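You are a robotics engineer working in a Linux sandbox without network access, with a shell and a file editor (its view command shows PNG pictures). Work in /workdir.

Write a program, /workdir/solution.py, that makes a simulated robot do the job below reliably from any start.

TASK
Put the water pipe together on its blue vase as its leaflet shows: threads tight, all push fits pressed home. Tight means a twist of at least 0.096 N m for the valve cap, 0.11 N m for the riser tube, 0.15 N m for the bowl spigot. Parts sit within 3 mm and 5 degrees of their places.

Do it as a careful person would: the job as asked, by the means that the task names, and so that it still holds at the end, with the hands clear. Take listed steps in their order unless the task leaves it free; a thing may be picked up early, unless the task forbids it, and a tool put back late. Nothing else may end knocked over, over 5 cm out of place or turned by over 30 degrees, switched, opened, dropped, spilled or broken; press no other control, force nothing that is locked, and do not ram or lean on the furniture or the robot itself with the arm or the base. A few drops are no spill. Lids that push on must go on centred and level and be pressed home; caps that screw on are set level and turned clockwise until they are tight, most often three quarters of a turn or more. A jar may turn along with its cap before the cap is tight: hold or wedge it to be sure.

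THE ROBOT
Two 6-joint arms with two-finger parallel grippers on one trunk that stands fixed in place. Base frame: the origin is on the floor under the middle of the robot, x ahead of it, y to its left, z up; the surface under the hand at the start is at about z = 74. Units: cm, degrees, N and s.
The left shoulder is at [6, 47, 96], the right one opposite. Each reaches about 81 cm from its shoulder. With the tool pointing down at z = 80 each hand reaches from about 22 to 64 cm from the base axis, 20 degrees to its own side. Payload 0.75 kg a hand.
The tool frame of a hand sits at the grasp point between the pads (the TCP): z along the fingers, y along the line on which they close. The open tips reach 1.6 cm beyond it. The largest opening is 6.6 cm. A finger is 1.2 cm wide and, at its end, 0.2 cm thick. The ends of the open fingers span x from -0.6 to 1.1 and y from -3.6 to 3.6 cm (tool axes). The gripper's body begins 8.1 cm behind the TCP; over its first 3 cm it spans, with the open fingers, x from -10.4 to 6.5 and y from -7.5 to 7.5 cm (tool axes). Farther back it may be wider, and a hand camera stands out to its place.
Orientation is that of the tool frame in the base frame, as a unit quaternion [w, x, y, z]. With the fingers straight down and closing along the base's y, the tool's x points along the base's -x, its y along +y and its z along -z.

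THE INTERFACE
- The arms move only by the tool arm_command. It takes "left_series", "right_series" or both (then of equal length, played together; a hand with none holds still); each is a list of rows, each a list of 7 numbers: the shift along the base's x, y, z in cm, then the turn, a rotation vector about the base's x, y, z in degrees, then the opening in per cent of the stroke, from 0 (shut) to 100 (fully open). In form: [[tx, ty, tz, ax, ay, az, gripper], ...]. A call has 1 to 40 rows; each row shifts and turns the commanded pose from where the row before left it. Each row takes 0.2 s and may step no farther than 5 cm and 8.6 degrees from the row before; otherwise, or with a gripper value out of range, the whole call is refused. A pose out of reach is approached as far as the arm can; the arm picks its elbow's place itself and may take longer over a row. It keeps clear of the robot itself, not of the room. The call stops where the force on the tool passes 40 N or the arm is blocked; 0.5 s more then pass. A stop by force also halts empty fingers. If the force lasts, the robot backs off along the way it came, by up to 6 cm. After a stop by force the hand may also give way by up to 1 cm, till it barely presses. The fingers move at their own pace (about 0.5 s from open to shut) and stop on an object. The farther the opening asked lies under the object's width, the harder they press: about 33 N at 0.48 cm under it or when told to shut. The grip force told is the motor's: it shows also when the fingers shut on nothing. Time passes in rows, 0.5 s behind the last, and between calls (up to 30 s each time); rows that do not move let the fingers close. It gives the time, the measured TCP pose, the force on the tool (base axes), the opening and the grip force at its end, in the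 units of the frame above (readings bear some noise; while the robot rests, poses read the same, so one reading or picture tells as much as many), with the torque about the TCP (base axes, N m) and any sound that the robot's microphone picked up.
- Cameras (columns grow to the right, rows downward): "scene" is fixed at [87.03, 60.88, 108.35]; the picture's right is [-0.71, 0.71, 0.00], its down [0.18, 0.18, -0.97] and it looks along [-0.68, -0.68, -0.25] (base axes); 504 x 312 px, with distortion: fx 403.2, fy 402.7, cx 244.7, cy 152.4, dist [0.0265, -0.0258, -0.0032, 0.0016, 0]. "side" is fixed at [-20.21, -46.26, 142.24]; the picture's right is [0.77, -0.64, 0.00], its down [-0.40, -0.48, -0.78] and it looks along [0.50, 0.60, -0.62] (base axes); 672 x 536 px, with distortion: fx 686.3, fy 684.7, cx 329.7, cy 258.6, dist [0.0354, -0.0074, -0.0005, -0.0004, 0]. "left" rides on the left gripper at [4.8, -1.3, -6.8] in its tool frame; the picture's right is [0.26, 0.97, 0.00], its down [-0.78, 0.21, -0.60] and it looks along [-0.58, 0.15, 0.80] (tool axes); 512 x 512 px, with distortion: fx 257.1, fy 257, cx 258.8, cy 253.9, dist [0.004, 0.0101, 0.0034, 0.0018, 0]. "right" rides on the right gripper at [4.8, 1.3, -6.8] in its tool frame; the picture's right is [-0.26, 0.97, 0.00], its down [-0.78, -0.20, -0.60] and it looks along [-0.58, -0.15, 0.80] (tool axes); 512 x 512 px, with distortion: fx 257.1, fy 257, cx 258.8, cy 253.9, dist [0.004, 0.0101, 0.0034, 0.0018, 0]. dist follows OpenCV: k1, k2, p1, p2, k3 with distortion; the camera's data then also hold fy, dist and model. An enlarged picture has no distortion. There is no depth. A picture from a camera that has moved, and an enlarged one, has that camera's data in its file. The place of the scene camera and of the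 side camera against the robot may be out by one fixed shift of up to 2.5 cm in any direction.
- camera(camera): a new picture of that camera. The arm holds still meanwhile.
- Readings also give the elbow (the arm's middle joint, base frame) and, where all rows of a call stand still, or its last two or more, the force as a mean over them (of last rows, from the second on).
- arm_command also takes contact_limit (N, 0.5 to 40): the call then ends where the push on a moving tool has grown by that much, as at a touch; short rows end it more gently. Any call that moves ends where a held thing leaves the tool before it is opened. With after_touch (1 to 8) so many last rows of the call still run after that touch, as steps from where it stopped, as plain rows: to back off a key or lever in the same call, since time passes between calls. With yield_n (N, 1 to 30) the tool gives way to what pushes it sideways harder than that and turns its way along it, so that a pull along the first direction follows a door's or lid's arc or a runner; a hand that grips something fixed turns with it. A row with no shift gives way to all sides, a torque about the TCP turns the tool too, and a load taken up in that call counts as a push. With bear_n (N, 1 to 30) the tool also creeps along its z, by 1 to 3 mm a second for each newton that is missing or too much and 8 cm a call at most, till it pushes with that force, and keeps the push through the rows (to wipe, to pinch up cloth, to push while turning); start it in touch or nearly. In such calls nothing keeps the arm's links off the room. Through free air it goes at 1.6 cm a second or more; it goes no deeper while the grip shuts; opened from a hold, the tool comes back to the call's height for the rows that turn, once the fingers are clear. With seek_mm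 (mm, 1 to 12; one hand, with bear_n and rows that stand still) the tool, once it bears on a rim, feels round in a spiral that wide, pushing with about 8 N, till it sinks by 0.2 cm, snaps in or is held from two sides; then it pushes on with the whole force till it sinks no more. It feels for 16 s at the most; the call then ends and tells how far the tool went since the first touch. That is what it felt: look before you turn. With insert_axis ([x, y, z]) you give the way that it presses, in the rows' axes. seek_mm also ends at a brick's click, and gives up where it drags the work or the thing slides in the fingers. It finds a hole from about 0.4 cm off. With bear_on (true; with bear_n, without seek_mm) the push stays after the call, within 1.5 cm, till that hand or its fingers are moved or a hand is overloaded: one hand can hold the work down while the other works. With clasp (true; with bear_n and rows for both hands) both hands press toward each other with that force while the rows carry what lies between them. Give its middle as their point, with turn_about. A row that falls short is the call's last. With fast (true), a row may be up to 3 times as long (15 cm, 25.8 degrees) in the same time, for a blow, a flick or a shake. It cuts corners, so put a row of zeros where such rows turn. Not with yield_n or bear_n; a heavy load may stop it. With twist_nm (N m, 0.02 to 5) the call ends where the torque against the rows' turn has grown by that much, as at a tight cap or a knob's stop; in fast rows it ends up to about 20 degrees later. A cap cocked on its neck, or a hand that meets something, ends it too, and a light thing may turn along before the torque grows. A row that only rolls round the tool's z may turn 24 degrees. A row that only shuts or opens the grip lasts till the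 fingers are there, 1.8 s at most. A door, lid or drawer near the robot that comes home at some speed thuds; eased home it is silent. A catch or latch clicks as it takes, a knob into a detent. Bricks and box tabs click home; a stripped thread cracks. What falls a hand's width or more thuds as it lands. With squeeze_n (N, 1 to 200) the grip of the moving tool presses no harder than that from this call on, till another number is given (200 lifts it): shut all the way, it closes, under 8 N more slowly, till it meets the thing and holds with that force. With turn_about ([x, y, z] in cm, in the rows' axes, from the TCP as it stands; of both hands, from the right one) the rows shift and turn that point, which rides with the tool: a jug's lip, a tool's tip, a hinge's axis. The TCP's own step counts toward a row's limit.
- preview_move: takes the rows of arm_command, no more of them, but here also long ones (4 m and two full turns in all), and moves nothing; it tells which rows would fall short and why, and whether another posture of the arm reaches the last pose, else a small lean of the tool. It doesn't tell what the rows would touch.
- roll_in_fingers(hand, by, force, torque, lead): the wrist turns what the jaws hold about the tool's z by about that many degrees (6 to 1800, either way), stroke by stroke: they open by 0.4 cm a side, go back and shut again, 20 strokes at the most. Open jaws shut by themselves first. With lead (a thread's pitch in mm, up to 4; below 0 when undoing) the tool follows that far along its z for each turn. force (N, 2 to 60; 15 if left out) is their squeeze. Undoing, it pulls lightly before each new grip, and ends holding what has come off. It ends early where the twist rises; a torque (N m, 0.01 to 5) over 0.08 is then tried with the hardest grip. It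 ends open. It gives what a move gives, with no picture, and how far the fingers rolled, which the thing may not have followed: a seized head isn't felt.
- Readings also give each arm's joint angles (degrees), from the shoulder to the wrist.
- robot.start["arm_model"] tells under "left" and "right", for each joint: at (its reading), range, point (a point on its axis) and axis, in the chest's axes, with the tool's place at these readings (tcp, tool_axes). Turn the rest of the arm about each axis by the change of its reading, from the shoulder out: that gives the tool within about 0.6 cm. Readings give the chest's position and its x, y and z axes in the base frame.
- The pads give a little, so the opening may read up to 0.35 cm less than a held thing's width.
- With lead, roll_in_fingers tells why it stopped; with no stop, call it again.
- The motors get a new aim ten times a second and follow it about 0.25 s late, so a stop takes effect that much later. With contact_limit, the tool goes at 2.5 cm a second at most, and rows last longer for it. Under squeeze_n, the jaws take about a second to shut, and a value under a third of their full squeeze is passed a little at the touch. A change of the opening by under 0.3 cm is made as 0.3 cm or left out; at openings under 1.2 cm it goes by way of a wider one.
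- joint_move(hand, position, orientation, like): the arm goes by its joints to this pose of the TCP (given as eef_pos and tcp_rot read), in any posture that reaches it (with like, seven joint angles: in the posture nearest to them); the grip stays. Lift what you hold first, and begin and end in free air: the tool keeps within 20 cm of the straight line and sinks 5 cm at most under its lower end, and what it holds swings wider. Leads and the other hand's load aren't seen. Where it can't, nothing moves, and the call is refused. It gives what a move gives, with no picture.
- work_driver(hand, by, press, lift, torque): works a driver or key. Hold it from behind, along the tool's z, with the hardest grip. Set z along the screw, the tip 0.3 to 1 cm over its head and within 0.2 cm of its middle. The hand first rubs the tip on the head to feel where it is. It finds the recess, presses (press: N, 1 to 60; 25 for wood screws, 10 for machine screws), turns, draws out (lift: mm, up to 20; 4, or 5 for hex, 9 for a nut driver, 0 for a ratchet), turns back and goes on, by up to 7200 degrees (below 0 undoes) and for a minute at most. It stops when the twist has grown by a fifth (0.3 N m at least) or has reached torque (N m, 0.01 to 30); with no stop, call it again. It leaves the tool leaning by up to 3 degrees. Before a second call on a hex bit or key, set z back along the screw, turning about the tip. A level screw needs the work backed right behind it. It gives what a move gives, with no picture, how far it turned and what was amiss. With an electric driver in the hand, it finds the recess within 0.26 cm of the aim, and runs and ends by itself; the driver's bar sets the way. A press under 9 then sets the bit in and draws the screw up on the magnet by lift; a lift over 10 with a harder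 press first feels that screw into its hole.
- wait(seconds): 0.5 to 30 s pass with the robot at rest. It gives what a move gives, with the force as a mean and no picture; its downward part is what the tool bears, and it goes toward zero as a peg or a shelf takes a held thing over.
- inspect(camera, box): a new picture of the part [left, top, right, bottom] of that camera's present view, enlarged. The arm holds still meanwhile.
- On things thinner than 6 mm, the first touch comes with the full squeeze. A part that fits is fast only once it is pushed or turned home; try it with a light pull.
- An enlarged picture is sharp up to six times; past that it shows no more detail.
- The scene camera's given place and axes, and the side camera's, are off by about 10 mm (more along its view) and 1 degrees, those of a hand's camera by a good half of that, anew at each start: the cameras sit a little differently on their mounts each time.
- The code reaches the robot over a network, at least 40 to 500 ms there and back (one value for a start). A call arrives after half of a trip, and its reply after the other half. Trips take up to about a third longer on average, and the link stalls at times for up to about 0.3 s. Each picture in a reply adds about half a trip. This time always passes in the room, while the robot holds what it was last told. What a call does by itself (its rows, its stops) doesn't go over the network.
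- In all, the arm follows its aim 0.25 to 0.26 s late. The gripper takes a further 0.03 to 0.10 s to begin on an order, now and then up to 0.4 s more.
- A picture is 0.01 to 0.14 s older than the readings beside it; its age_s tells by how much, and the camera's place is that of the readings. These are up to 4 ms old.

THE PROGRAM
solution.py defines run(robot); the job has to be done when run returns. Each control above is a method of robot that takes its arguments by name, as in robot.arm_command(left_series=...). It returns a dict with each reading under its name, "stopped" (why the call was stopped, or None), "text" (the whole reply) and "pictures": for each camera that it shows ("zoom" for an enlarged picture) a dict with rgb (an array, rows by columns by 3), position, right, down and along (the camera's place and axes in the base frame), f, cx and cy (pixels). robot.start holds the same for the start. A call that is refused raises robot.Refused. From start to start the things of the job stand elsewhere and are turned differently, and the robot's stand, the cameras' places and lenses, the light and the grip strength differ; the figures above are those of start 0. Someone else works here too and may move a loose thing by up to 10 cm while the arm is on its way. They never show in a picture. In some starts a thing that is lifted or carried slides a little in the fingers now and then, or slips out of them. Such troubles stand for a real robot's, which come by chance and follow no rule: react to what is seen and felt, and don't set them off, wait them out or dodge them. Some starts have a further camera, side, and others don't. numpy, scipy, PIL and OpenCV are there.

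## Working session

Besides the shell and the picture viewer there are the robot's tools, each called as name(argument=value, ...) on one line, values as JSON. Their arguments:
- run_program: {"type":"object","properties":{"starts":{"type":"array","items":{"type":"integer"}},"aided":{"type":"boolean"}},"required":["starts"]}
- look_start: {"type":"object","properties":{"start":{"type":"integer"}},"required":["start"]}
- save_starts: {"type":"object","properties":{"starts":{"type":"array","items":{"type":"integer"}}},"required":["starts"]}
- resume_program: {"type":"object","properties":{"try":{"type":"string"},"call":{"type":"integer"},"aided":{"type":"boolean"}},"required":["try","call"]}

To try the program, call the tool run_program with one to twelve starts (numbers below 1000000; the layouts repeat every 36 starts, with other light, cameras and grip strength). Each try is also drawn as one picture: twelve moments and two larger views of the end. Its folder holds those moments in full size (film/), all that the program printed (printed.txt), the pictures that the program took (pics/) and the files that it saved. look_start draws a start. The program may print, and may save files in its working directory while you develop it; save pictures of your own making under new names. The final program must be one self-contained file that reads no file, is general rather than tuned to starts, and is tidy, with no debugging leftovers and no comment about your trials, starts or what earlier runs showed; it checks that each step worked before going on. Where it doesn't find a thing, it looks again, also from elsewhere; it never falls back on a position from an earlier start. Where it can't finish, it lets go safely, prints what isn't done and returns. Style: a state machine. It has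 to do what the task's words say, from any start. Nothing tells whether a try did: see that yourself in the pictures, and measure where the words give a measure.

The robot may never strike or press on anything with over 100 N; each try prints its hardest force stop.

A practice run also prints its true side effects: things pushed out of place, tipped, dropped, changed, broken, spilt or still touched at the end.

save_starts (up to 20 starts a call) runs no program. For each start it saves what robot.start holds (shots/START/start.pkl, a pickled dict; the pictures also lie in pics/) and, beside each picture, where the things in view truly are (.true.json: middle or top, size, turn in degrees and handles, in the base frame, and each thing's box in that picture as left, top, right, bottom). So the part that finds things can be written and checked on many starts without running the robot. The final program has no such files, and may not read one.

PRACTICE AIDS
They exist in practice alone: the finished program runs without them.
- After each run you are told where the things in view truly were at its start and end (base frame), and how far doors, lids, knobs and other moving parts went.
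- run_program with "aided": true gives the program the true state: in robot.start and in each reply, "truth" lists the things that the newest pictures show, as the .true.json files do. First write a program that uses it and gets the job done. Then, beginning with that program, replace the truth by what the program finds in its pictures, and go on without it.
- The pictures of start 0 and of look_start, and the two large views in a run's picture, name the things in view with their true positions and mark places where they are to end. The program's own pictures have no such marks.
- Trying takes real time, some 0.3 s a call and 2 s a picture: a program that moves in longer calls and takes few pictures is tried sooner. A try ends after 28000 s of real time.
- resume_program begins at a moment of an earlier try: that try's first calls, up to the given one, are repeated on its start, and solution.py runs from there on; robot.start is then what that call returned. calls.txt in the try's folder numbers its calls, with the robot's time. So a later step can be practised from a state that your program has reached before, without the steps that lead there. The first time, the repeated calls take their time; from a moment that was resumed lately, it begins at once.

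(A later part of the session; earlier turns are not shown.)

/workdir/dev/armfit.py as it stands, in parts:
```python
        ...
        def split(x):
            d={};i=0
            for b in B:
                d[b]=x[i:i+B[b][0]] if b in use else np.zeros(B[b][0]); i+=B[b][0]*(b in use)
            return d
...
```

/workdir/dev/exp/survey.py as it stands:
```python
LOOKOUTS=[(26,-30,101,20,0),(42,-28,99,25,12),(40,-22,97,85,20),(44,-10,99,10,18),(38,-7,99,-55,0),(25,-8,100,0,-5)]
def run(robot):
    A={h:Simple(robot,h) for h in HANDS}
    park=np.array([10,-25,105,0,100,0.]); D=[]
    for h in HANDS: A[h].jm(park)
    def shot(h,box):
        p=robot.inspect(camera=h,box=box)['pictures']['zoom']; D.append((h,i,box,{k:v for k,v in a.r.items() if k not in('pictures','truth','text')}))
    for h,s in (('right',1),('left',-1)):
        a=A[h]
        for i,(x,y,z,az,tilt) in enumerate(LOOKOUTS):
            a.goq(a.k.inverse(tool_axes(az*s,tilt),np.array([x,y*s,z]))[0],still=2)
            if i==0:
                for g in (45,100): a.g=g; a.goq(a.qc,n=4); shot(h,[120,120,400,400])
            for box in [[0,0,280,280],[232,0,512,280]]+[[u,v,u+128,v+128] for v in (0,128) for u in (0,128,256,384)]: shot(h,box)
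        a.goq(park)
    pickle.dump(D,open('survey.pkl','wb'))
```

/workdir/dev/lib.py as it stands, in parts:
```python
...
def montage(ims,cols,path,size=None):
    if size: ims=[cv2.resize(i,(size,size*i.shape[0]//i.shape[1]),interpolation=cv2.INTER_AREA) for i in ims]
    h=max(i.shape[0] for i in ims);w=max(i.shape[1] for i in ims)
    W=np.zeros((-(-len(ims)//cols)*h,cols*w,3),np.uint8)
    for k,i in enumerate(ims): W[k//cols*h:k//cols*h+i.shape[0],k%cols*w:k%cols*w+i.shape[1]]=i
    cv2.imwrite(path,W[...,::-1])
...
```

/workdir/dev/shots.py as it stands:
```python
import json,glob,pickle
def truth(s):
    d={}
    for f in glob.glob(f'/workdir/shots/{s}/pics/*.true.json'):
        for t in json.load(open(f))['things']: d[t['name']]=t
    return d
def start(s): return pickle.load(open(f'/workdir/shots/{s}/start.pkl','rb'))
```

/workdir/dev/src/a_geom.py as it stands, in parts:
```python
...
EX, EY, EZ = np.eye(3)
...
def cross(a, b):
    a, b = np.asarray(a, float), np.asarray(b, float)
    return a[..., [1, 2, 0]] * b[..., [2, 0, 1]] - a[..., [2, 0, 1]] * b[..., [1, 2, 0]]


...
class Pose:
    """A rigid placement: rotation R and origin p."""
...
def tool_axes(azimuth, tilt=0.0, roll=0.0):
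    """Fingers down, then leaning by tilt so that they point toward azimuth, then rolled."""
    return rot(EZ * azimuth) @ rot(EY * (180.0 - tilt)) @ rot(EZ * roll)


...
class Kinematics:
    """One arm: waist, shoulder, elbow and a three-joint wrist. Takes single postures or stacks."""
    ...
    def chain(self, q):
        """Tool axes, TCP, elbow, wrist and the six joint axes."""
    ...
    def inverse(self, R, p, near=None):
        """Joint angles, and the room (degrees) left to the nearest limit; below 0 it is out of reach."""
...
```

run_program(starts=[0,2,3,7,8,10,12,20,27,28,29,34], aided=true)

```text
start 0: the program ran to its end; ended at 105 s after 144 calls; force stops 0; side effects: none; picture: runs/014_start0/film.png
truly, at the start (base frame, cm): water pipe vase middle [49.4, 4.5, 79.2], turned 179.0 degrees; valve ball middle [38.5, 20.5, 76.8], turned -90.0 degrees; brass collar middle [50.8, 15.8, 75.3], turned -3.0 degrees; green stem bead middle [22.6, -15.4, 75.5], turned 27.0 degrees; coal dish middle [48.0, -20.4, 74.8], turned -86.0 degrees; coal lid middle [27.4, -26.0, 75.6], turned 111.0 degrees; large white seal middle [23.0, 21.6, 75.2], turned 116.0 degrees; water pipe hub middle [34.6, 3.4, 76.6], turned 83.0 degrees; valve cap middle [25.0, 13.7, 75.0], turned 55.0 degrees; small black seal middle [53.9, 22.8, 74.9], turned -12.0 degrees; hose spigot middle [26.8, 2.8, 74.9], turned 163.0 degrees; riser tube middle [46.7, 30.1, 75.0], turned 163.0 degrees; bowl spigot middle [35.3, -6.7, 75.4], turned -5.0 degrees; orange bowl seal middle [28.2, -7.3, 75.0], turned 17.0 degrees; clay pipe head middle [30.3, -16.6, 76.6], turned -99.0 degrees; water pipe leaflet middle [68.0, 2.5, 87.3], turned -93.0 degrees
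truly, at the end (base frame, cm): water pipe vase middle [49.4, 4.5, 79.2], turned 179.0 degrees; valve ball middle [38.5, 20.5, 76.8], turned -90.0 degrees; brass collar middle [50.8, 15.8, 75.3], turned -3.0 degrees; green stem bead middle [22.6, -15.4, 75.5], turned 27.0 degrees; coal dish middle [48.0, -20.4, 74.8], turned -86.0 degrees; coal lid middle [27.4, -26.0, 75.6], turned 111.0 degrees; large white seal middle [23.0, 21.6, 75.2], turned 116.0 degrees; water pipe hub middle [34.6, 3.4, 76.6], turned 83.0 degrees; valve cap middle [25.0, 13.7, 75.0], turned 55.0 degrees; small black seal middle [53.9, 22.8, 74.9], turned -12.0 degrees; hose spigot middle [26.8, 2.8, 74.9], turned 163.0 degrees; riser tube middle [46.7, 30.1, 75.0], turned 163.0 degrees; bowl spigot middle [35.3, -6.7, 75.4], turned -5.0 degrees; orange bowl seal middle [28.2, -7.3, 75.0], turned 17.0 degrees; clay pipe head middle [30.3, -16.6, 76.6], turned -99.0 degrees; dome stud middle [27.9, 46.6, 76.8], turned -90.0 degrees

start 2: the program ran to its end; ended at 67 s after 144 calls; force stops 0; side effects: none; picture: runs/014_start2/film.png
truly, at the start (base frame, cm): water pipe vase middle [41.9, 16.9, 79.2], turned -88.0 degrees; valve ball middle [43.5, 35.5, 76.8], turned -90.0 degrees; brass collar middle [40.5, 3.6, 75.3], turned 40.0 degrees; green stem bead middle [40.3, -4.6, 75.5], turned 65.0 degrees; coal dish middle [56.8, -2.5, 74.8], turned 167.0 degrees; coal lid middle [28.2, 4.3, 75.6], turned -64.0 degrees; large white seal middle [32.1, 33.8, 75.2], turned -135.0 degrees; water pipe hub middle [55.9, 27.2, 76.6], turned -4.0 degrees; valve cap middle [39.6, 37.3, 75.0], turned -4.0 degrees; small black seal middle [57.0, 34.0, 74.9], turned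 -1.0 degrees; hose spigot middle [25.6, -3.4, 74.9], turned -114.0 degrees; riser tube middle [26.6, 14.6, 75.0], turned 90.0 degrees; bowl spigot middle [32.1, 26.5, 75.4], turned -6.0 degrees; orange bowl seal middle [25.5, 20.5, 75.0], turned -13.0 degrees; clay pipe head middle [55.1, 14.1, 76.6], turned 130.0 degrees; dome stud middle [32.9, 61.6, 76.8], turned -90.0 degrees
truly, at the end (base frame, cm): water pipe vase middle [41.9, 16.9, 79.2], turned -88.0 degrees; valve ball middle [43.5, 35.5, 76.8], turned -90.0 degrees; brass collar middle [40.5, 3.6, 75.3], turned 40.0 degrees; green stem bead middle [40.3, -4.6, 75.5], turned 65.0 degrees; coal dish middle [56.8, -2.5, 74.8], turned 167.0 degrees; coal lid middle [28.2, 4.3, 75.6], turned -64.0 degrees; large white seal middle [32.1, 33.8, 75.2], turned -135.0 degrees; water pipe hub middle [55.9, 27.2, 76.6], turned -4.0 degrees; valve cap middle [39.6, 37.3, 75.0], turned -4.0 degrees; small black seal middle [57.0, 34.0, 74.9], turned -1.0 degrees; hose spigot middle [25.6, -3.4, 74.9], turned -114.0 degrees; riser tube middle [26.6, 14.6, 75.0], turned 90.0 degrees; bowl spigot middle [32.1, 26.5, 75.4], turned -6.0 degrees; orange bowl seal middle [25.5, 20.5, 75.0], turned -13.0 degrees; clay pipe head middle [55.1, 14.1, 76.6], turned 130.0 degrees; dome stud middle [28.1, 61.6, 76.8], turned -90.0 degrees

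start 3: the program ran to its end; ended at 72 s after 144 calls; force stops 0; side effects: none; picture: runs/014_start3/film.png
truly, at the start (base frame, cm): water pipe vase middle [49.0, -22.2, 79.2], turned -85.0 degrees; valve ball middle [48.5, 0.5, 76.8], turned -90.0 degrees; brass collar middle [33.7, -32.4, 75.3], turned 166.0 degrees; green stem bead middle [66.3, -18.2, 75.5], turned 12.0 degrees; coal dish middle [61.1, -38.5, 74.8], turned -59.0 degrees; coal lid middle [35.6, -24.5, 75.6], turned -172.0 degrees; large white seal middle [41.8, -2.1, 75.2], turned -93.0 degrees; water pipe hub middle [35.7, 11.6, 76.6], turned -138.0 degrees; valve cap middle [59.7, -20.6, 75.0], turned 174.0 degrees; small black seal middle [31.6, -4.7, 74.9], turned 83.0 degrees; hose spigot middle [42.9, -10.9, 74.9], turned 71.0 degrees; riser tube middle [65.1, -2.6, 75.0], turned 95.0 degrees; bowl spigot middle [58.4, 7.9, 75.4], turned 144.0 degrees; orange bowl seal middle [35.4, -41.6, 75.0], turned -179.0 degrees; clay pipe head middle [46.3, -36.0, 76.6], turned 164.0 degrees; dome stud middle [33.1, 26.6, 76.8], turned -90.0 degrees
truly, at the end (base frame, cm): water pipe vase middle [49.0, -22.2, 79.2], turned -85.0 degrees; valve ball middle [48.5, 0.5, 76.8], turned -90.0 degrees; brass collar middle [33.7, -32.4, 75.3], turned 166.0 degrees; green stem bead middle [66.3, -18.2, 75.5], turned 12.0 degrees; coal dish middle [61.1, -38.5, 74.8], turned -59.0 degrees; coal lid middle [35.6, -24.5, 75.6], turned -172.0 degrees; large white seal middle [41.8, -2.1, 75.2], turned -93.0 degrees; water pipe hub middle [35.7, 11.6, 76.6], turned -138.0 degrees; valve cap middle [59.7, -20.6, 75.0], turned 174.0 degrees; small black seal middle [31.6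, -4.7, 74.9], turned 83.0 degrees; hose spigot middle [42.9, -10.9, 74.9], turned 71.0 degrees; riser tube middle [65.1, -2.6, 75.0], turned 95.0 degrees; bowl spigot middle [58.4, 7.9, 75.4], turned 144.0 degrees; orange bowl seal middle [35.4, -41.6, 75.0], turned -179.0 degrees; clay pipe head middle [46.3, -36.0, 76.6], turned 164.0 degrees; dome stud middle [33.1, 38.0, 76.8], turned -90.0 degrees

start 7: the program ran to its end; ended at 82 s after 144 calls; force stops 0; side effects: none; picture: runs/014_start7/film.png
truly, at the start (base frame, cm): water pipe vase middle [43.3, 1.8, 79.2], turned -97.0 degrees; valve ball middle [38.5, 20.5, 76.8], turned -90.0 degrees; brass collar middle [31.5, 15.9, 75.3], turned 53.0 degrees; green stem bead middle [34.3, -15.9, 75.5], turned 135.0 degrees; coal dish middle [48.9, -20.6, 74.8], turned -50.0 degrees; coal lid middle [23.2, 19.7, 75.6], turned 152.0 degrees; large white seal middle [23.1, -1.6, 75.2], turned -145.0 degrees; water pipe hub middle [50.4, 25.0, 76.6], turned 75.0 degrees; valve cap middle [54.3, 14.6, 75.0], turned 159.0 degrees; small black seal middle [31.8, -4.9, 74.9], turned -171.0 degrees; hose spigot middle [31.2, 22.5, 74.9], turned -119.0 degrees; riser tube middle [36.7, 33.3, 75.0], turned 122.0 degrees; bowl spigot middle [55.8, -3.8, 75.4], turned -82.0 degrees; orange bowl seal middle [21.6, -23.5, 75.0], turned -134.0 degrees; clay pipe head middle [26.1, -12.4, 76.6], turned -84.0 degrees
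truly, at the end (base frame, cm): water pipe vase middle [43.3, 1.8, 79.2], turned -97.0 degrees; valve ball middle [38.5, 20.5, 76.8], turned -90.0 degrees; brass collar middle [31.5, 15.9, 75.3], turned 53.0 degrees; green stem bead middle [34.3, -15.9, 75.5], turned 135.0 degrees; coal dish middle [48.9, -20.6, 74.8], turned -50.0 degrees; coal lid middle [23.2, 19.7, 75.6], turned 152.0 degrees; large white seal middle [23.1, -1.6, 75.2], turned -145.0 degrees; water pipe hub middle [50.4, 25.0, 76.6], turned 75.0 degrees; valve cap middle [54.3, 14.6, 75.0], turned 159.0 degrees; small black seal middle [31.8, -4.9, 74.9], turned -171.0 degrees; hose spigot middle [31.2, 22.5, 74.9], turned -119.0 degrees; riser tube middle [36.7, 33.3, 75.0], turned 122.0 degrees; bowl spigot middle [55.8, -3.8, 75.4], turned -82.0 degrees; orange bowl seal middle [21.6, -23.5, 75.0], turned -134.0 degrees; clay pipe head middle [26.1, -12.4, 76.6], turned -84.0 degrees; dome stud middle [27.9, 46.6, 76.8], turned -90.0 degrees

start 8: the program ran to its end; ended at 69 s after 144 calls; force stops 0; side effects: none; picture: runs/014_start8/film.png
truly, at the start (base frame, cm): water pipe vase middle [53.3, -17.2, 79.2], turned -78.0 degrees; valve ball middle [43.5, 5.5, 76.8], turned -90.0 degrees; brass collar middle [37.7, -13.1, 75.3], turned 178.0 degrees; green stem bead middle [30.8, -28.0, 75.5], turned -171.0 degrees; coal dish middle [57.2, -35.5, 74.8], turned -22.0 degrees; coal lid middle [27.2, -14.3, 75.6], turned -153.0 degrees; large white seal middle [37.0, -5.5, 75.2], turned -32.0 degrees; water pipe hub middle [42.6, 16.8, 76.6], turned 75.0 degrees; valve cap middle [28.7, 23.3, 75.0], turned -34.0 degrees; small black seal middle [26.8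, 3.0, 74.9], turned 59.0 degrees; hose spigot middle [34.7, 5.8, 74.9], turned -101.0 degrees; riser tube middle [36.8, -19.5, 75.0], turned -60.0 degrees; bowl spigot middle [31.0, 14.8, 75.4], turned -61.0 degrees; orange bowl seal middle [40.1, -38.4, 75.0], turned 66.0 degrees; clay pipe head middle [42.9, -29.8, 76.6], turned -10.0 degrees; oak cap rail middle [45.5, 24.9, 75.3], turned 0.0 degrees
truly, at the end (base frame, cm): water pipe vase middle [53.3, -17.2, 79.2], turned -78.0 degrees; valve ball middle [43.5, 5.5, 76.8], turned -90.0 degrees; brass collar middle [37.7, -13.1, 75.3], turned 178.0 degrees; green stem bead middle [30.8, -28.0, 75.5], turned -171.0 degrees; coal dish middle [57.2, -35.5, 74.8], turned -22.0 degrees; coal lid middle [27.2, -14.3, 75.6], turned -153.0 degrees; large white seal middle [37.0, -5.5, 75.2], turned -32.0 degrees; water pipe hub middle [42.6, 16.8, 76.6], turned 75.0 degrees; valve cap middle [28.7, 23.3, 75.0], turned -34.0 degrees; small black seal middle [26.8, 3.0, 74.9], turned 59.0 degrees; hose spigot middle [34.7, 5.8, 74.9], turned -101.0 degrees; riser tube middle [36.8, -19.5, 75.0], turned -60.0 degrees; bowl spigot middle [31.0, 14.8, 75.4], turned -61.0 degrees; orange bowl seal middle [40.1, -38.4, 75.0], turned 66.0 degrees; clay pipe head middle [42.9, -29.8, 76.6], turned -10.0 degrees; dome stud middle [28.1, 43.0, 76.8], turned -90.0 degrees

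start 10: the program ran to its end; ended at 95 s after 144 calls; force stops 0; side effects: none; picture: runs/014_start10/film.png
truly, at the start (base frame, cm): water pipe vase middle [54.3, 3.1, 79.2], turned 90.0 degrees; valve ball middle [53.5, 20.5, 76.8], turned -90.0 degrees; brass collar middle [38.8, 19.1, 75.3], turned 109.0 degrees; green stem bead middle [44.1, 7.9, 75.5], turned 15.0 degrees; coal dish middle [68.1, -16.3, 74.8], turned 110.0 degrees; coal lid middle [41.6, -14.3, 75.6], turned 101.0 degrees; large white seal middle [46.7, 32.6, 75.2], turned 170.0 degrees; water pipe hub middle [66.4, 4.6, 76.6], turned 152.0 degrees; valve cap middle [43.2, 25.4, 75.0], turned 108.0 degrees; small black seal middle [43.0, 13.7, 74.9], turned -38.0 degrees; hose spigot middle [36.4, -22.3, 74.9], turned -63.0 degrees; riser tube middle [61.3, 24.8, 75.0], turned 115.0 degrees; bowl spigot middle [33.8, -1.6, 75.4], turned 132.0 degrees; orange bowl seal middle [49.1, -9.0, 75.0], turned 96.0 degrees; clay pipe head middle [47.2, -25.0, 76.6], turned 33.0 degrees; dome stud middle [38.1, 46.6, 76.8], turned -90.0 degrees
truly, at the end (base frame, cm): water pipe vase middle [54.3, 3.1, 79.2], turned 90.0 degrees; valve ball middle [53.5, 20.5, 76.8], turned -90.0 degrees; brass collar middle [38.8, 19.1, 75.3], turned 109.0 degrees; green stem bead middle [44.1, 7.9, 75.5], turned 15.0 degrees; coal dish middle [68.1, -16.3, 74.8], turned 110.0 degrees; coal lid middle [41.6, -14.3, 75.6], turned 101.0 degrees; large white seal middle [46.7, 32.6, 75.2], turned 170.0 degrees; water pipe hub middle [66.4, 4.6, 76.6], turned 152.0 degrees; valve cap middle [43.2, 25.4, 75.0], turned 108.0 degrees; small black seal middle [43.0, 13.7, 74.9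], turned -38.0 degrees; hose spigot middle [36.4, -22.3, 74.9], turned -63.0 degrees; riser tube middle [61.3, 24.8, 75.0], turned 115.0 degrees; bowl spigot middle [33.8, -1.6, 75.4], turned 132.0 degrees; orange bowl seal middle [49.1, -9.0, 75.0], turned 96.0 degrees; clay pipe head middle [47.2, -25.0, 76.6], turned 33.0 degrees; dome stud middle [38.1, 46.6, 76.8], turned -90.0 degrees

start 12: the program ran to its end; ended at 59 s after 144 calls; force stops 0; side effects: none; picture: runs/014_start12/film.png
truly, at the start (base frame, cm): water pipe vase middle [44.7, -2.4, 79.2], turned -96.0 degrees; valve ball middle [43.5, 15.5, 76.8], turned -90.0 degrees; brass collar middle [31.7, -11.4, 75.3], turned 81.0 degrees; green stem bead middle [46.1, -22.3, 75.5], turned -28.0 degrees; coal dish middle [57.0, -22.2, 74.8], turned 174.0 degrees; coal lid middle [29.1, -25.7, 75.6], turned -122.0 degrees; large white seal middle [64.9, 26.1, 75.2], turned 36.0 degrees; water pipe hub middle [57.8, 8.1, 76.6], turned -131.0 degrees; valve cap middle [39.1, -13.6, 75.0], turned 71.0 degrees; small black seal middle [33.4, -5.5, 74.9], turned 3.0 degrees; hose spigot middle [44.6, 10.9, 75.7], turned 94.0 degrees; riser tube middle [61.1, -1.7, 75.0], turned -3.0 degrees; bowl spigot middle [33.8, -17.5, 75.4], turned -109.0 degrees; orange bowl seal middle [31.7, 17.7, 75.0], turned 13.0 degrees; clay pipe head middle [59.4, -10.3, 76.6], turned 73.0 degrees; oak cap rail middle [45.5, 34.9, 75.3], turned 0.0 degrees
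truly, at the end (base frame, cm): water pipe vase middle [44.7, -2.4, 79.2], turned -96.0 degrees; valve ball middle [43.5, 15.5, 76.8], turned -90.0 degrees; brass collar middle [31.7, -11.4, 75.3], turned 81.0 degrees; green stem bead middle [46.1, -22.3, 75.5], turned -28.0 degrees; coal dish middle [57.0, -22.2, 74.8], turned 174.0 degrees; coal lid middle [29.1, -25.7, 75.6], turned -122.0 degrees; large white seal middle [64.9, 26.1, 75.2], turned 36.0 degrees; water pipe hub middle [57.8, 8.1, 76.6], turned -131.0 degrees; valve cap middle [39.1, -13.6, 75.0], turned 71.0 degrees; small black seal middle [33.4, -5.5, 74.9], turned 3.0 degrees; hose spigot middle [44.6, 10.9, 75.7], turned 94.0 degrees; riser tube middle [61.1, -1.7, 75.0], turned -3.0 degrees; bowl spigot middle [33.8, -17.5, 75.4], turned -109.0 degrees; orange bowl seal middle [31.7, 17.7, 75.0], turned 13.0 degrees; clay pipe head middle [59.4, -10.3, 76.6], turned 73.0 degrees; dome stud middle [28.1, 41.6, 76.8], turned -90.0 degrees

start 20: the program ran to its end; ended at 94 s after 144 calls; force stops 0; side effects: none; picture: runs/014_start20/film.png
truly, at the start (base frame, cm): water pipe vase middle [49.7, -6.1, 79.2], turned -11.0 degrees; valve ball middle [43.5, 10.5, 76.8], turned -90.0 degrees; brass collar middle [31.7, 1.9, 75.3], turned -73.0 degrees; green stem bead middle [38.4, -6.0, 75.5], turned 3.0 degrees; coal dish middle [58.1, -21.5, 74.8], turned -86.0 degrees; coal lid middle [32.7, -27.6, 75.6], turned -144.0 degrees; large white seal middle [55.8, 23.7, 75.2], turned 9.0 degrees; water pipe hub middle [56.5, 12.9, 76.6], turned 49.0 degrees; valve cap middle [34.9, 17.1, 75.0], turned -69.0 degrees; small black seal middle [30.9, 11.6, 74.9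], turned 101.0 degrees; hose spigot middle [37.3, 23.4, 74.9], turned -110.0 degrees; riser tube middle [28.5, 19.5, 75.0], turned 21.0 degrees; bowl spigot middle [49.2, 16.8, 75.2], turned -88.0 degrees; orange bowl seal middle [35.6, -12.2, 75.0], turned 23.0 degrees; clay pipe head middle [41.3, -33.5, 76.6], turned 2.0 degrees; dome stud middle [32.9, 36.6, 76.8], turned -90.0 degrees
truly, at the end (base frame, cm): water pipe vase middle [49.7, -6.1, 79.2], turned -11.0 degrees; valve ball middle [43.5, 10.5, 76.8], turned -90.0 degrees; brass collar middle [31.7, 1.9, 75.3], turned -73.0 degrees; green stem bead middle [38.4, -6.0, 75.5], turned 3.0 degrees; coal dish middle [58.1, -21.5, 74.8], turned -86.0 degrees; coal lid middle [32.7, -27.6, 75.6], turned -144.0 degrees; large white seal middle [55.8, 23.7, 75.2], turned 9.0 degrees; water pipe hub middle [56.5, 12.9, 76.6], turned 49.0 degrees; valve cap middle [34.9, 17.1, 75.0], turned -69.0 degrees; small black seal middle [30.9, 11.6, 74.9], turned 101.0 degrees; hose spigot middle [37.3, 23.4, 74.9], turned -110.0 degrees; riser tube middle [28.5, 19.5, 75.0], turned 21.0 degrees; bowl spigot middle [49.2, 16.8, 75.2], turned -88.0 degrees; orange bowl seal middle [35.6, -12.2, 75.0], turned 23.0 degrees; clay pipe head middle [41.3, -33.5, 76.6], turned 2.0 degrees; dome stud middle [28.1, 44.2, 76.8], turned -90.0 degrees

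start 27: the program ran to its end; ended at 81 s after 144 calls; force stops 0; side effects: none; picture: runs/014_start27/film.png
truly, at the start (base frame, cm): water pipe vase middle [52.3, -8.3, 79.2], turned -92.0 degrees; valve ball middle [48.5, 10.5, 76.8], turned -90.0 degrees; brass collar middle [30.8, -16.6, 75.3], turned -73.0 degrees; green stem bead middle [29.2, -24.6, 75.5], turned -94.0 degrees; coal dish middle [57.1, -28.3, 74.8], turned -6.0 degrees; coal lid middle [45.0, -21.4, 75.6], turned -81.0 degrees; large white seal middle [63.6, 22.9, 75.2], turned 74.0 degrees; water pipe hub middle [68.3, 6.3, 76.6], turned -32.0 degrees; valve cap middle [42.2, -13.4, 75.0], turned 113.0 degrees; small black seal middle [50.7, 22.8, 74.9], turned -79.0 degrees; hose spigot middle [50.3, 4.4, 75.7], turned -41.0 degrees; riser tube middle [39.5, 3.6, 75.0], turned -165.0 degrees; bowl spigot middle [33.4, 16.3, 75.4], turned -169.0 degrees; orange bowl seal middle [37.2, -23.0, 75.0], turned -131.0 degrees; clay pipe head middle [39.5, -30.3, 76.6], turned -10.0 degrees; dome stud middle [33.1, 36.6, 76.8], turned -90.0 degrees
truly, at the end (base frame, cm): water pipe vase middle [52.3, -8.3, 79.2], turned -92.0 degrees; valve ball middle [48.5, 10.5, 76.8], turned -90.0 degrees; brass collar middle [30.8, -16.6, 75.3], turned -73.0 degrees; green stem bead middle [29.2, -24.6, 75.5], turned -94.0 degrees; coal dish middle [57.1, -28.3, 74.8], turned -6.0 degrees; coal lid middle [45.0, -21.4, 75.6], turned -81.0 degrees; large white seal middle [63.6, 22.9, 75.2], turned 74.0 degrees; water pipe hub middle [68.3, 6.3, 76.6], turned -32.0 degrees; valve cap middle [42.2, -13.4, 75.0], turned 113.0 degrees; small black seal middle [50.7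, 22.8, 74.9], turned -79.0 degrees; hose spigot middle [50.3, 4.4, 75.7], turned -41.0 degrees; riser tube middle [39.5, 3.6, 75.0], turned -165.0 degrees; bowl spigot middle [33.4, 16.3, 75.4], turned -169.0 degrees; orange bowl seal middle [37.2, -23.0, 75.0], turned -131.0 degrees; clay pipe head middle [39.5, -30.3, 76.6], turned -10.0 degrees; dome stud middle [33.1, 44.2, 76.8], turned -90.0 degrees

start 28: the program ran to its end; ended at 60 s after 144 calls; force stops 0; side effects: none; picture: runs/014_start28/film.png
truly, at the start (base frame, cm): water pipe vase middle [40.5, 7.0, 79.2], turned -90.0 degrees; valve ball middle [38.5, 25.5, 76.8], turned -90.0 degrees; brass collar middle [51.3, 3.6, 75.3], turned 1.0 degrees; green stem bead middle [28.1, -5.5, 75.5], turned 31.0 degrees; coal dish middle [50.2, -9.0, 74.8], turned -115.0 degrees; coal lid middle [26.4, 2.7, 75.6], turned 174.0 degrees; large white seal middle [32.5, 21.1, 75.2], turned -124.0 degrees; water pipe hub middle [46.5, 25.5, 80.3], turned -90.0 degrees; valve cap middle [25.3, 22.8, 75.0], turned -54.0 degrees; small black seal middle [57.1, 27.8, 74.9], turned -174.0 degrees; hose spigot middle [31.3, 13.3, 74.9], turned 38.0 degrees; riser tube middle [55.0, 13.5, 75.0], turned -11.0 degrees; bowl spigot middle [26.2, 29.2, 75.4], turned -26.0 degrees; orange bowl seal middle [36.6, -6.5, 75.0], turned -92.0 degrees; clay pipe head middle [29.5, -20.1, 76.6], turned -139.0 degrees; dome stud middle [27.9, 51.6, 76.8], turned -90.0 degrees
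truly, at the end (base frame, cm): water pipe vase middle [40.5, 7.0, 79.2], turned -90.0 degrees; valve ball middle [38.5, 25.5, 76.8], turned -90.0 degrees; brass collar middle [51.3, 3.6, 75.3], turned 1.0 degrees; green stem bead middle [28.1, -5.5, 75.5], turned 31.0 degrees; coal dish middle [50.2, -9.0, 74.8], turned -115.0 degrees; coal lid middle [26.4, 2.7, 75.6], turned 174.0 degrees; large white seal middle [32.5, 21.1, 75.2], turned -124.0 degrees; water pipe hub middle [46.5, 25.5, 80.3], turned -90.0 degrees; valve cap middle [25.3, 22.8, 75.0], turned -54.0 degrees; small black seal middle [57.1, 27.8, 74.9], turned -174.0 degrees; hose spigot middle [31.3, 13.3, 74.9], turned 38.0 degrees; riser tube middle [55.0, 13.5, 75.0], turned -11.0 degrees; bowl spigot middle [26.2, 29.2, 75.4], turned -26.0 degrees; orange bowl seal middle [36.6, -6.5, 75.0], turned -92.0 degrees; clay pipe head middle [29.5, -20.1, 76.6], turned -139.0 degrees; dome stud middle [27.9, 51.6, 76.8], turned -90.0 degrees

start 29: the program ran to its end; ended at 58 s after 144 calls; force stops 0; side effects: none; picture: runs/014_start29/film.png
truly, at the start (base frame, cm): water pipe vase middle [55.9, 1.8, 79.2], turned -89.0 degrees; valve ball middle [53.5, 20.5, 76.8], turned -90.0 degrees; brass collar middle [44.1, 18.3, 75.3], turned -44.0 degrees; green stem bead middle [42.3, -15.0, 75.5], turned -5.0 degrees; coal dish middle [67.6, -16.0, 74.8], turned 179.0 degrees; coal lid middle [52.5, -11.6, 75.6], turned 9.0 degrees; large white seal middle [35.5, 13.6, 75.2], turned -151.0 degrees; water pipe hub middle [72.7, 20.2, 76.6], turned -85.0 degrees; valve cap middle [36.7, 23.8, 75.0], turned -93.0 degrees; small black seal middle [41.0, 28.6,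 74.9], turned -147.0 degrees; hose spigot middle [37.8, 34.0, 74.9], turned -15.0 degrees; riser tube middle [66.0, 18.9, 78.2], turned 38.0 degrees; bowl spigot middle [49.5, 11.5, 75.7], turned -9.0 degrees; orange bowl seal middle [38.4, -4.5, 75.0], turned 5.0 degrees; clay pipe head middle [49.7, -23.2, 76.6], turned -109.0 degrees; dome stud middle [38.1, 46.6, 76.8], turned -90.0 degrees
truly, at the end (base frame, cm): water pipe vase middle [55.9, 1.8, 79.2], turned -89.0 degrees; valve ball middle [53.5, 20.5, 76.8], turned -90.0 degrees; brass collar middle [44.1, 18.3, 75.3], turned -44.0 degrees; green stem bead middle [42.3, -15.0, 75.5], turned -5.0 degrees; coal dish middle [67.6, -16.0, 74.8], turned 179.0 degrees; coal lid middle [52.5, -11.6, 75.6], turned 9.0 degrees; large white seal middle [35.5, 13.6, 75.2], turned -151.0 degrees; water pipe hub middle [72.7, 20.2, 76.6], turned -85.0 degrees; valve cap middle [36.7, 23.8, 75.0], turned -93.0 degrees; small black seal middle [41.0, 28.6, 74.9], turned -147.0 degrees; hose spigot middle [37.8, 34.0, 74.9], turned -15.0 degrees; riser tube middle [66.0, 18.9, 78.2], turned 38.0 degrees; bowl spigot middle [49.5, 11.5, 75.7], turned -9.0 degrees; orange bowl seal middle [38.4, -4.5, 75.0], turned 5.0 degrees; clay pipe head middle [49.7, -23.2, 76.6], turned -109.0 degrees; dome stud middle [38.1, 46.6, 76.8], turned -90.0 degrees

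start 34: the program ran to its end; ended at 66 s after 144 calls; force stops 0; side effects: none; picture: runs/014_start34/film.png
truly, at the start (base frame, cm): water pipe vase middle [48.9, -17.5, 79.2], turned -17.0 degrees; valve ball middle [43.5, 5.5, 76.8], turned -90.0 degrees; brass collar middle [36.9, -1.9, 75.3], turned -124.0 degrees; green stem bead middle [32.0, -18.8, 75.5], turned 172.0 degrees; coal dish middle [53.4, -33.5, 74.8], turned -6.0 degrees; coal lid middle [32.3, -26.7, 75.6], turned -17.0 degrees; large white seal middle [27.5, 14.1, 75.2], turned -78.0 degrees; water pipe hub middle [55.2, 16.2, 76.6], turned 176.0 degrees; valve cap middle [50.8, -4.2, 75.0], turned 67.0 degrees; small black seal middle [61.6, -8.5, 74.9], turned -139.0 degrees; hose spigot middle [29.7, 3.4, 74.9], turned 89.0 degrees; riser tube middle [37.6, 13.6, 75.3], turned -122.0 degrees; bowl spigot middle [51.8, 0.8, 75.4], turned 75.0 degrees; orange bowl seal middle [24.9, -6.6, 75.0], turned 71.0 degrees; clay pipe head middle [36.5, -36.3, 76.6], turned 44.0 degrees; dome stud middle [28.1, 31.6, 76.8], turned -90.0 degrees
truly, at the end (base frame, cm): water pipe vase middle [48.9, -17.5, 79.2], turned -17.0 degrees; valve ball middle [43.5, 5.5, 76.8], turned -90.0 degrees; brass collar middle [36.9, -1.9, 75.3], turned -124.0 degrees; green stem bead middle [32.0, -18.8, 75.5], turned 172.0 degrees; coal dish middle [53.4, -33.5, 74.8], turned -6.0 degrees; coal lid middle [32.3, -26.7, 75.6], turned -17.0 degrees; large white seal middle [27.5, 14.1, 75.2], turned -78.0 degrees; water pipe hub middle [55.2, 16.2, 76.6], turned 176.0 degrees; valve cap middle [50.8, -4.2, 75.0], turned 67.0 degrees; small black seal middle [61.6, -8.5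, 74.9], turned -139.0 degrees; hose spigot middle [29.7, 3.4, 74.9], turned 89.0 degrees; riser tube middle [37.6, 13.6, 75.3], turned -122.0 degrees; bowl spigot middle [51.8, 0.8, 75.4], turned 75.0 degrees; orange bowl seal middle [24.9, -6.6, 75.0], turned 71.0 degrees; clay pipe head middle [36.5, -36.3, 76.6], turned 44.0 degrees; dome stud middle [28.1, 43.0, 76.8], turned -90.0 degrees
```

```bash
cd /workdir/dev
ls ../runs/014_start29/pics | head -14 | tr '\n' ' '; python3 - <<'E'
from lib import *
ims=[]
for s,sel in ((29,None),):
    D=pickle.load(open(f'../runs/014_start{s}/survey.pkl','rb')); F=sorted(glob.glob(f'../runs/014_start{s}/pics/*zoom.png')); print(len(D),len(F))
    ims=[cv2.imread(f)[::-1,::-1,::-1] for d,f in zip(D,F) if d[2][3]==280]
    ims=[ims[i^1] for i in range(len(ims))]
montage(ims,6,'../pics/m2.png',300)
E
```

```text
000_left.json 000_left.png 000_right.json 000_right.png 000_scene.json 000_scene.png 000_side.json 000_side.png 006_zoom.json 006_zoom.png 008_zoom.json 008_zoom.png 009_zoom.json 009_zoom.png 124 124
```

View /workdir/pics/m2.png

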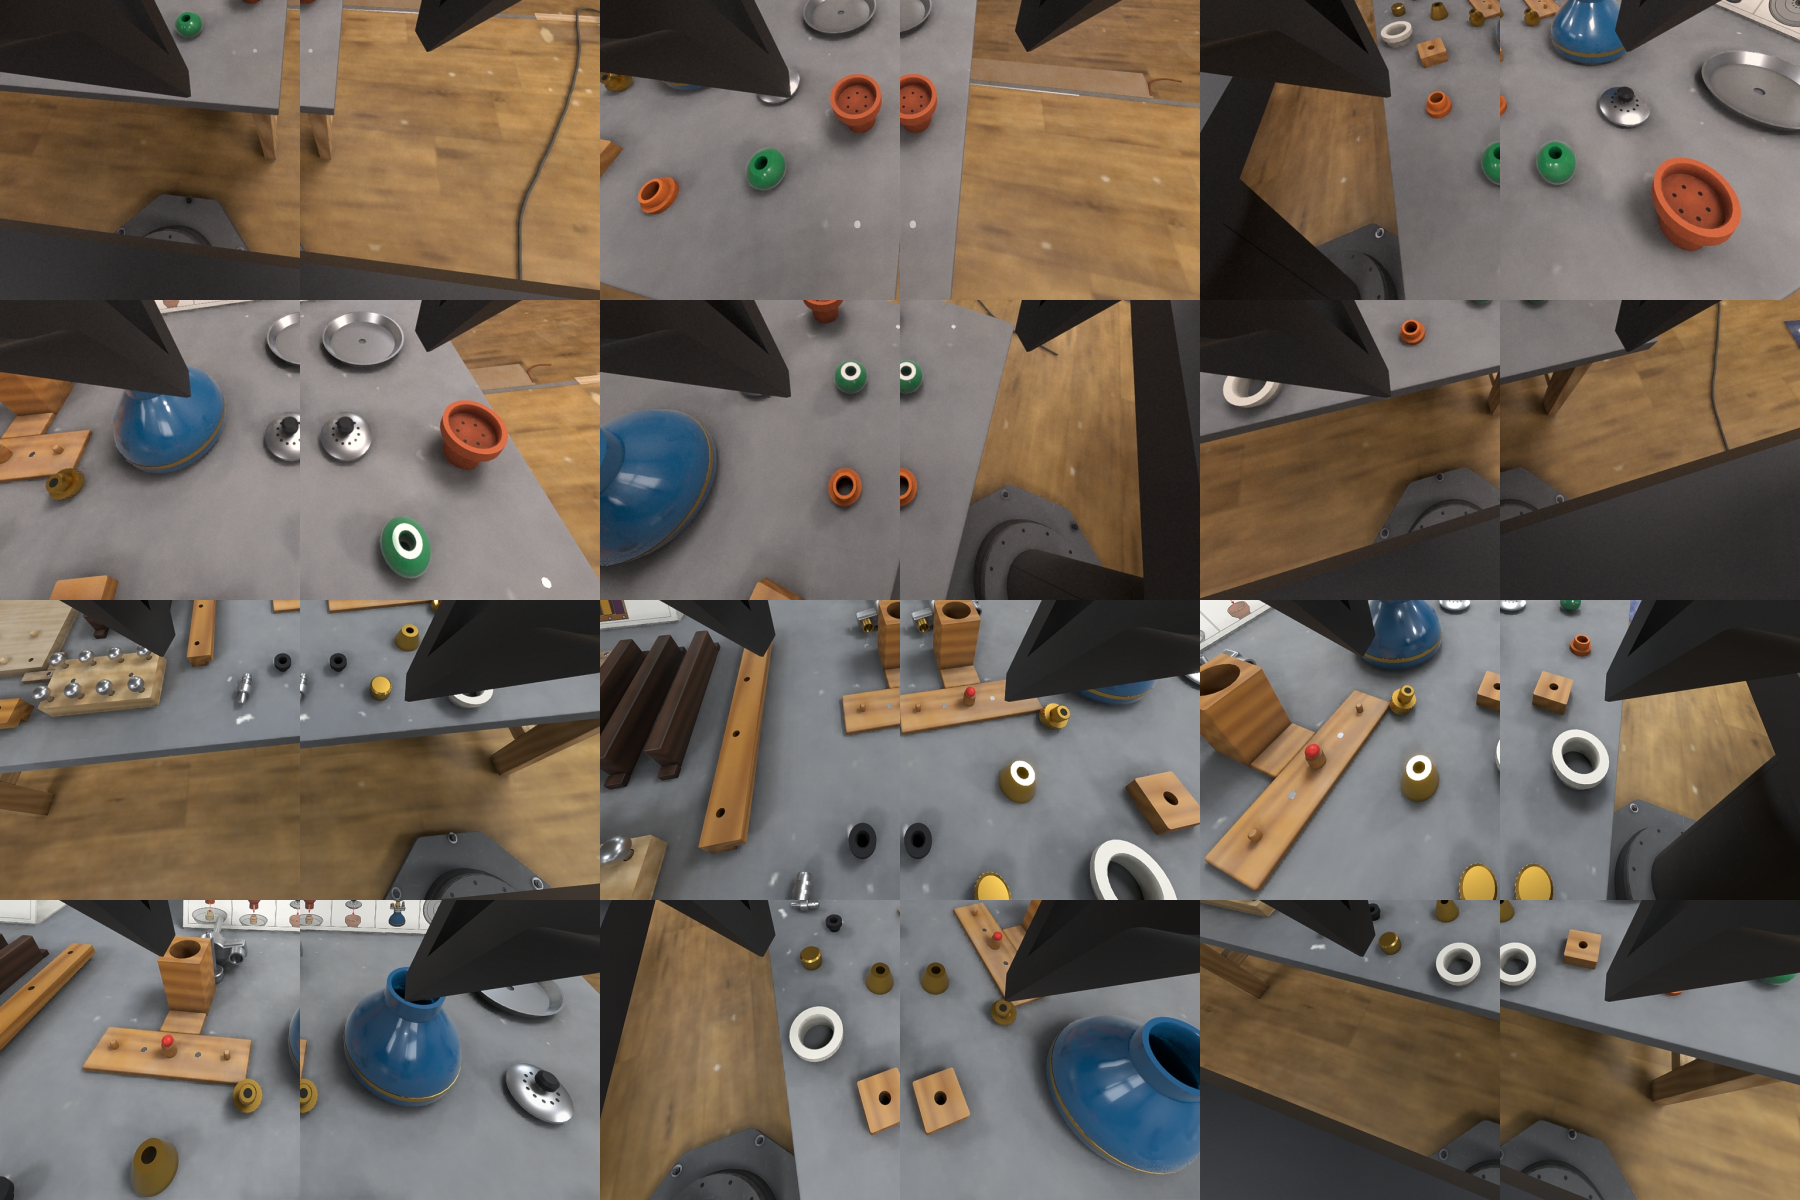

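```bash
cd /workdir/dev; python3 - <<'E'
from lib import *
import shots
exec(open('exp/survey.py').read())
def grav(k,q):
    R,tcp,el,wr,ax=k.chain(q); on=[k.shoulder,k.shoulder,el,wr,wr,wr]
    ms=[((k.shoulder+el)/2,.8,1),((el+wr)/2,.7,2),(Pose(R,tcp)@np.array([-1.2,0,-12.]),.9,5)]
    return np.array([sum(m*cross(c-on[j],-EZ)@ax[j] for c,m,l in ms if l>=j) for j in range(6)])*.098
rows=[]
for f in glob.glob('../runs/014_*/survey.pkl'):
    s=int(f.split('start')[1].split('/')[0]); D=pickle.load(open(f,'rb'))
    for h,sg in (('right',1),('left',-1)):
        k=Kinematics(shots.start(s),h); prev=np.array([10,-25,105,0,100,0.])
        for i,(x,y,z,az,t) in enumerate(LOOKOUTS):
            qc=k.inverse(tool_axes(az*sg,t),np.array([x,y*sg,z]))[0]; q=np.array([d for d in D if d[0]==h and d[1]==i][0][3][h+'_joint angles'])[k.MOVING]
            rows.append((s*2+(sg>0),qc-q,np.tanh(qc-prev),grav(k,q))); prev=qc
D,T,_=pickle.load(open('../runs/008_start15/views.pkl','rb')); prev=D[0]['qc']
for V in D[1:]:
    k=Kinematics(shots.start(15),V['hand']); mid=(prev+V['qc'])/2; mid[1]-=12; rows.append((99,V['qc']-V['q'],np.tanh(V['qc']-mid),grav(k,V['q']))); prev=V['qc']
I,L,S,G=(np.array(x) for x in zip(*rows))
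for j in range(6):
    m=abs(L[:,j])<3
    X=np.c_[G[:,j],S[:,j],S[:,j]*abs(G[:,j]),np.ones(len(L))]; c=np.linalg.lstsq(X[m],L[m,j],rcond=1e-4)[0]; r=L[:,j]-X@c
    print(j,c.round(3).tolist(),r[m].std().round(2),'G',G[:,j].min().round(1),G[:,j].max().round(1),'per start bias sd',np.std([r[I==i].mean() for i in set(I)]).round(2),'band sd',np.std([(r*S[:,j])[I==i].mean() for i in set(I)]).round(2))
E
python3 armfit.py | sed -n '3p;11p;6p;14p' | cut -c1-400
```

```text
0 [0.0, 0.225, 0.0, 0.026] 0.3 G 0.0 0.0 per start bias sd 0.07 band sd 0.06
1 [-0.158, -0.017, 0.099, 0.019] 0.21 G 0.3 9.0 per start bias sd 0.1 band sd 0.08
2 [-0.641, 0.095, 0.074, 1.746] 0.46 G 1.9 3.9 per start bias sd 0.14 band sd 0.15
3 [-0.747, 0.131, 0.132, -0.024] 0.31 G -0.5 0.6 per start bias sd 0.06 band sd 0.07
4 [-0.29, -0.058, 0.907, -0.056] 0.36 G -0.5 0.4 per start bias sd 0.11 band sd 0.09
5 [-0.46, 0.228, 38.729, 0.023] 0.41 G -0.0 0.0 per start bias sd 0.12 band sd 0.13
left grav 101 [0.06 0.12 0.08 0.25 0.22 0.18] {'off': array([ 0.87, -0.12, -0.44, -1.3 , -0.91,  3.04]), 'mount': array([-0.09,  0.15, -0.12, -0.04,  0.66,  0.28]), 'grav': array([ 0.  ,  0.02,  0.12,  0.79,  0.22, -0.  ])}
left base 48 [0.05 0.06 0.07 0.2  0.15 0.17] {'base': array([-0.69, -0.08,  0.  ,  0.34,  0.26, -0.01])}
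right grav 199 [0.08 0.18 0.13 0.23 0.3  0.14] {'off': array([ 0.78, -0.82, -0.89, -0.16, -3.01,  1.92]), 'mount': array([ 0.41,  0.17,  0.1 , -0.73, -0.36, -0.02]), 'grav': array([-0.  ,  0.01,  0.59,  0.91, -0.68, -0.02])}
right base 26 [0.03 0.02 0.05 0.17 0.16 0.07] {'base': array([-1.02, -0.04,  0.14, -0.1 ,  0.21,  0.  ])}
```

```bash
cd /workdir/dev; python3 - <<'E'
from lib import *
import shots
exec(open('exp/survey.py').read())
for s in (2,10,29):
    D=pickle.load(open(f'../runs/014_start{s}/survey.pkl','rb'))
    for h,sg in (('right',1),):
        k=Kinematics(shots.start(s),h); prev=np.array([10,-25,105,0,100,0.])
        for i,(x,y,z,az,t) in enumerate(LOOKOUTS):
            qc=k.inverse(tool_axes(az*sg,t),np.array([x,y*sg,z]))[0]; q=np.array([d for d in D if d[0]==h and d[1]==i][0][3][h+'_joint angles'])[k.MOVING]
            print(s,i,qc-q,(qc-prev).round()); prev=qc
D,T,_=pickle.load(open('../runs/008_start15/views.pkl','rb'))
for V in D[:24:2]: print(V['hand'],V['qc']-V['q'],V['qc'].round())
E
```

```text
2 0 [ 0.16 -0.52 -0.12  0.   -0.27  0.16] [ 30.   8.  13.   0. -20.  20.]
2 1 [-0.16 -0.37 -1.06 -0.03 -0.35 -0.31] [-12.  20. -17.  -1. -15. -17.]
2 2 [ 0.18 -0.28 -0.75  0.35 -0.02 -0.5 ] [  0.   4.   0.  20.  -2. -67.]
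2 3 [ 0.28 -0.45 -1.06 -0.3  -0.    0.53] [ 20.  18. -31. -31.   9. 105.]
2 4 [ 0.24 -0.72 -0.42  0.1  -0.46  0.44] [  3.   8. -14.  12.  21.  66.]
2 5 [ 0.2  -1.66 -0.26  0.22 -0.02 -0.37] [ 11. -16.  24.   4.  -5. -45.]
10 0 [-0.3  -0.12 -0.31 -0.1  -0.07 -0.2 ] [ 30.   8.  13.   0. -20.  20.]
10 1 [-0.33 -0.18 -1.13  0.17 -0.26 -0.49] [-12.  20. -17.  -1. -15. -17.]
10 2 [ 0.3  -0.3  -0.72  0.45 -0.13 -0.59] [  0.   4.   0.  20.  -2. -67.]
10 3 [ 0.3  -0.36 -1.44 -0.21  0.19  0.45] [ 20.  18. -31. -31.   9. 105.]
10 4 [ 0.16 -0.43 -1.1   0.    0.03  0.46] [  3.   8. -14.  12.  21.  66.]
10 5 [ 0.11 -1.56 -0.45  0.02  0.38 -0.46] [ 11. -16.  24.   4.  -5. -45.]
29 0 [-0.02 -0.35  0.   -0.1  -0.15 -0.12] [ 30.   8.  13.   0. -20.  20.]
29 1 [-0.15  0.1  -1.43 -0.03 -0.35 -0.  ] [-12.  20. -17.  -1. -15. -17.]
29 2 [ 0.08 -0.21 -1.02  0.55 -0.02 -0.7 ] [  0.   4.   0.  20.  -2. -67.]
29 3 [ 0.29 -0.28 -1.92 -0.2   0.49  0.04] [ 20.  18. -31. -31.   9. 105.]
29 4 [ 0.35 -0.25 -1.27  0.    0.23  0.45] [  3.   8. -14.  12.  21.  66.]
29 5 [ 0.31 -1.38 -0.43 -0.08  0.18 -0.26] [ 11. -16.  24.   4.  -5. -45.]
left [ 0.2  -0.26  0.09  0.16 -0.71 -0.41] [ 48.   7. 137.  10. -21.  -7.]
left [-0.   -0.96 -0.29 -0.01  0.04  0.52] [ -12.   -3.  145.   69.   55. -133.]
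left [ 0.46 -0.11 -1.3   0.13  0.28  0.48] [44. 22. 87. -3. 67. 37.]
left [-0.07 -0.18 -0.51 -0.24  0.12  0.04] [ 72.  16. 106. -34.  42.  71.]
left [-0.61 -0.11  0.15  0.52 -0.04 -1.04] [   5.  -36.  170.   66.   52. -119.]
left [-0.13 -0.17 -0.91  0.16 -0.19 -0.35] [ 61.  16. 100.   4.  60. -45.]
left [ 0.14 -0.25 -0.73  0.26  0.26 -0.32] [  -7.   24.  103.   45.   80. -132.]
left [ 0.87  0.03  0.07 -2.36 -0.62  2.61] [ 53.  -5. 135. -15.  21.  24.]
left [ 0.3  -1.07  0.26 -0.19 -0.85 -0.39] [ 55.  34.  70. -13.  85. -55.]
left [-1.86  0.61  2.09  0.2  -0.84 -1.18] [ -64.   -7.  151.   35.   78. -154.]
left [ 3.97  0.3   1.42 -4.64 -3.66  9.06] [ 43. -39. 160.  -3.  29.   4.]
left [ 1.27 -0.74  0.66 -0.47 -1.79  3.23] [ 32.  11. 103.  12.  76.  45.]
```

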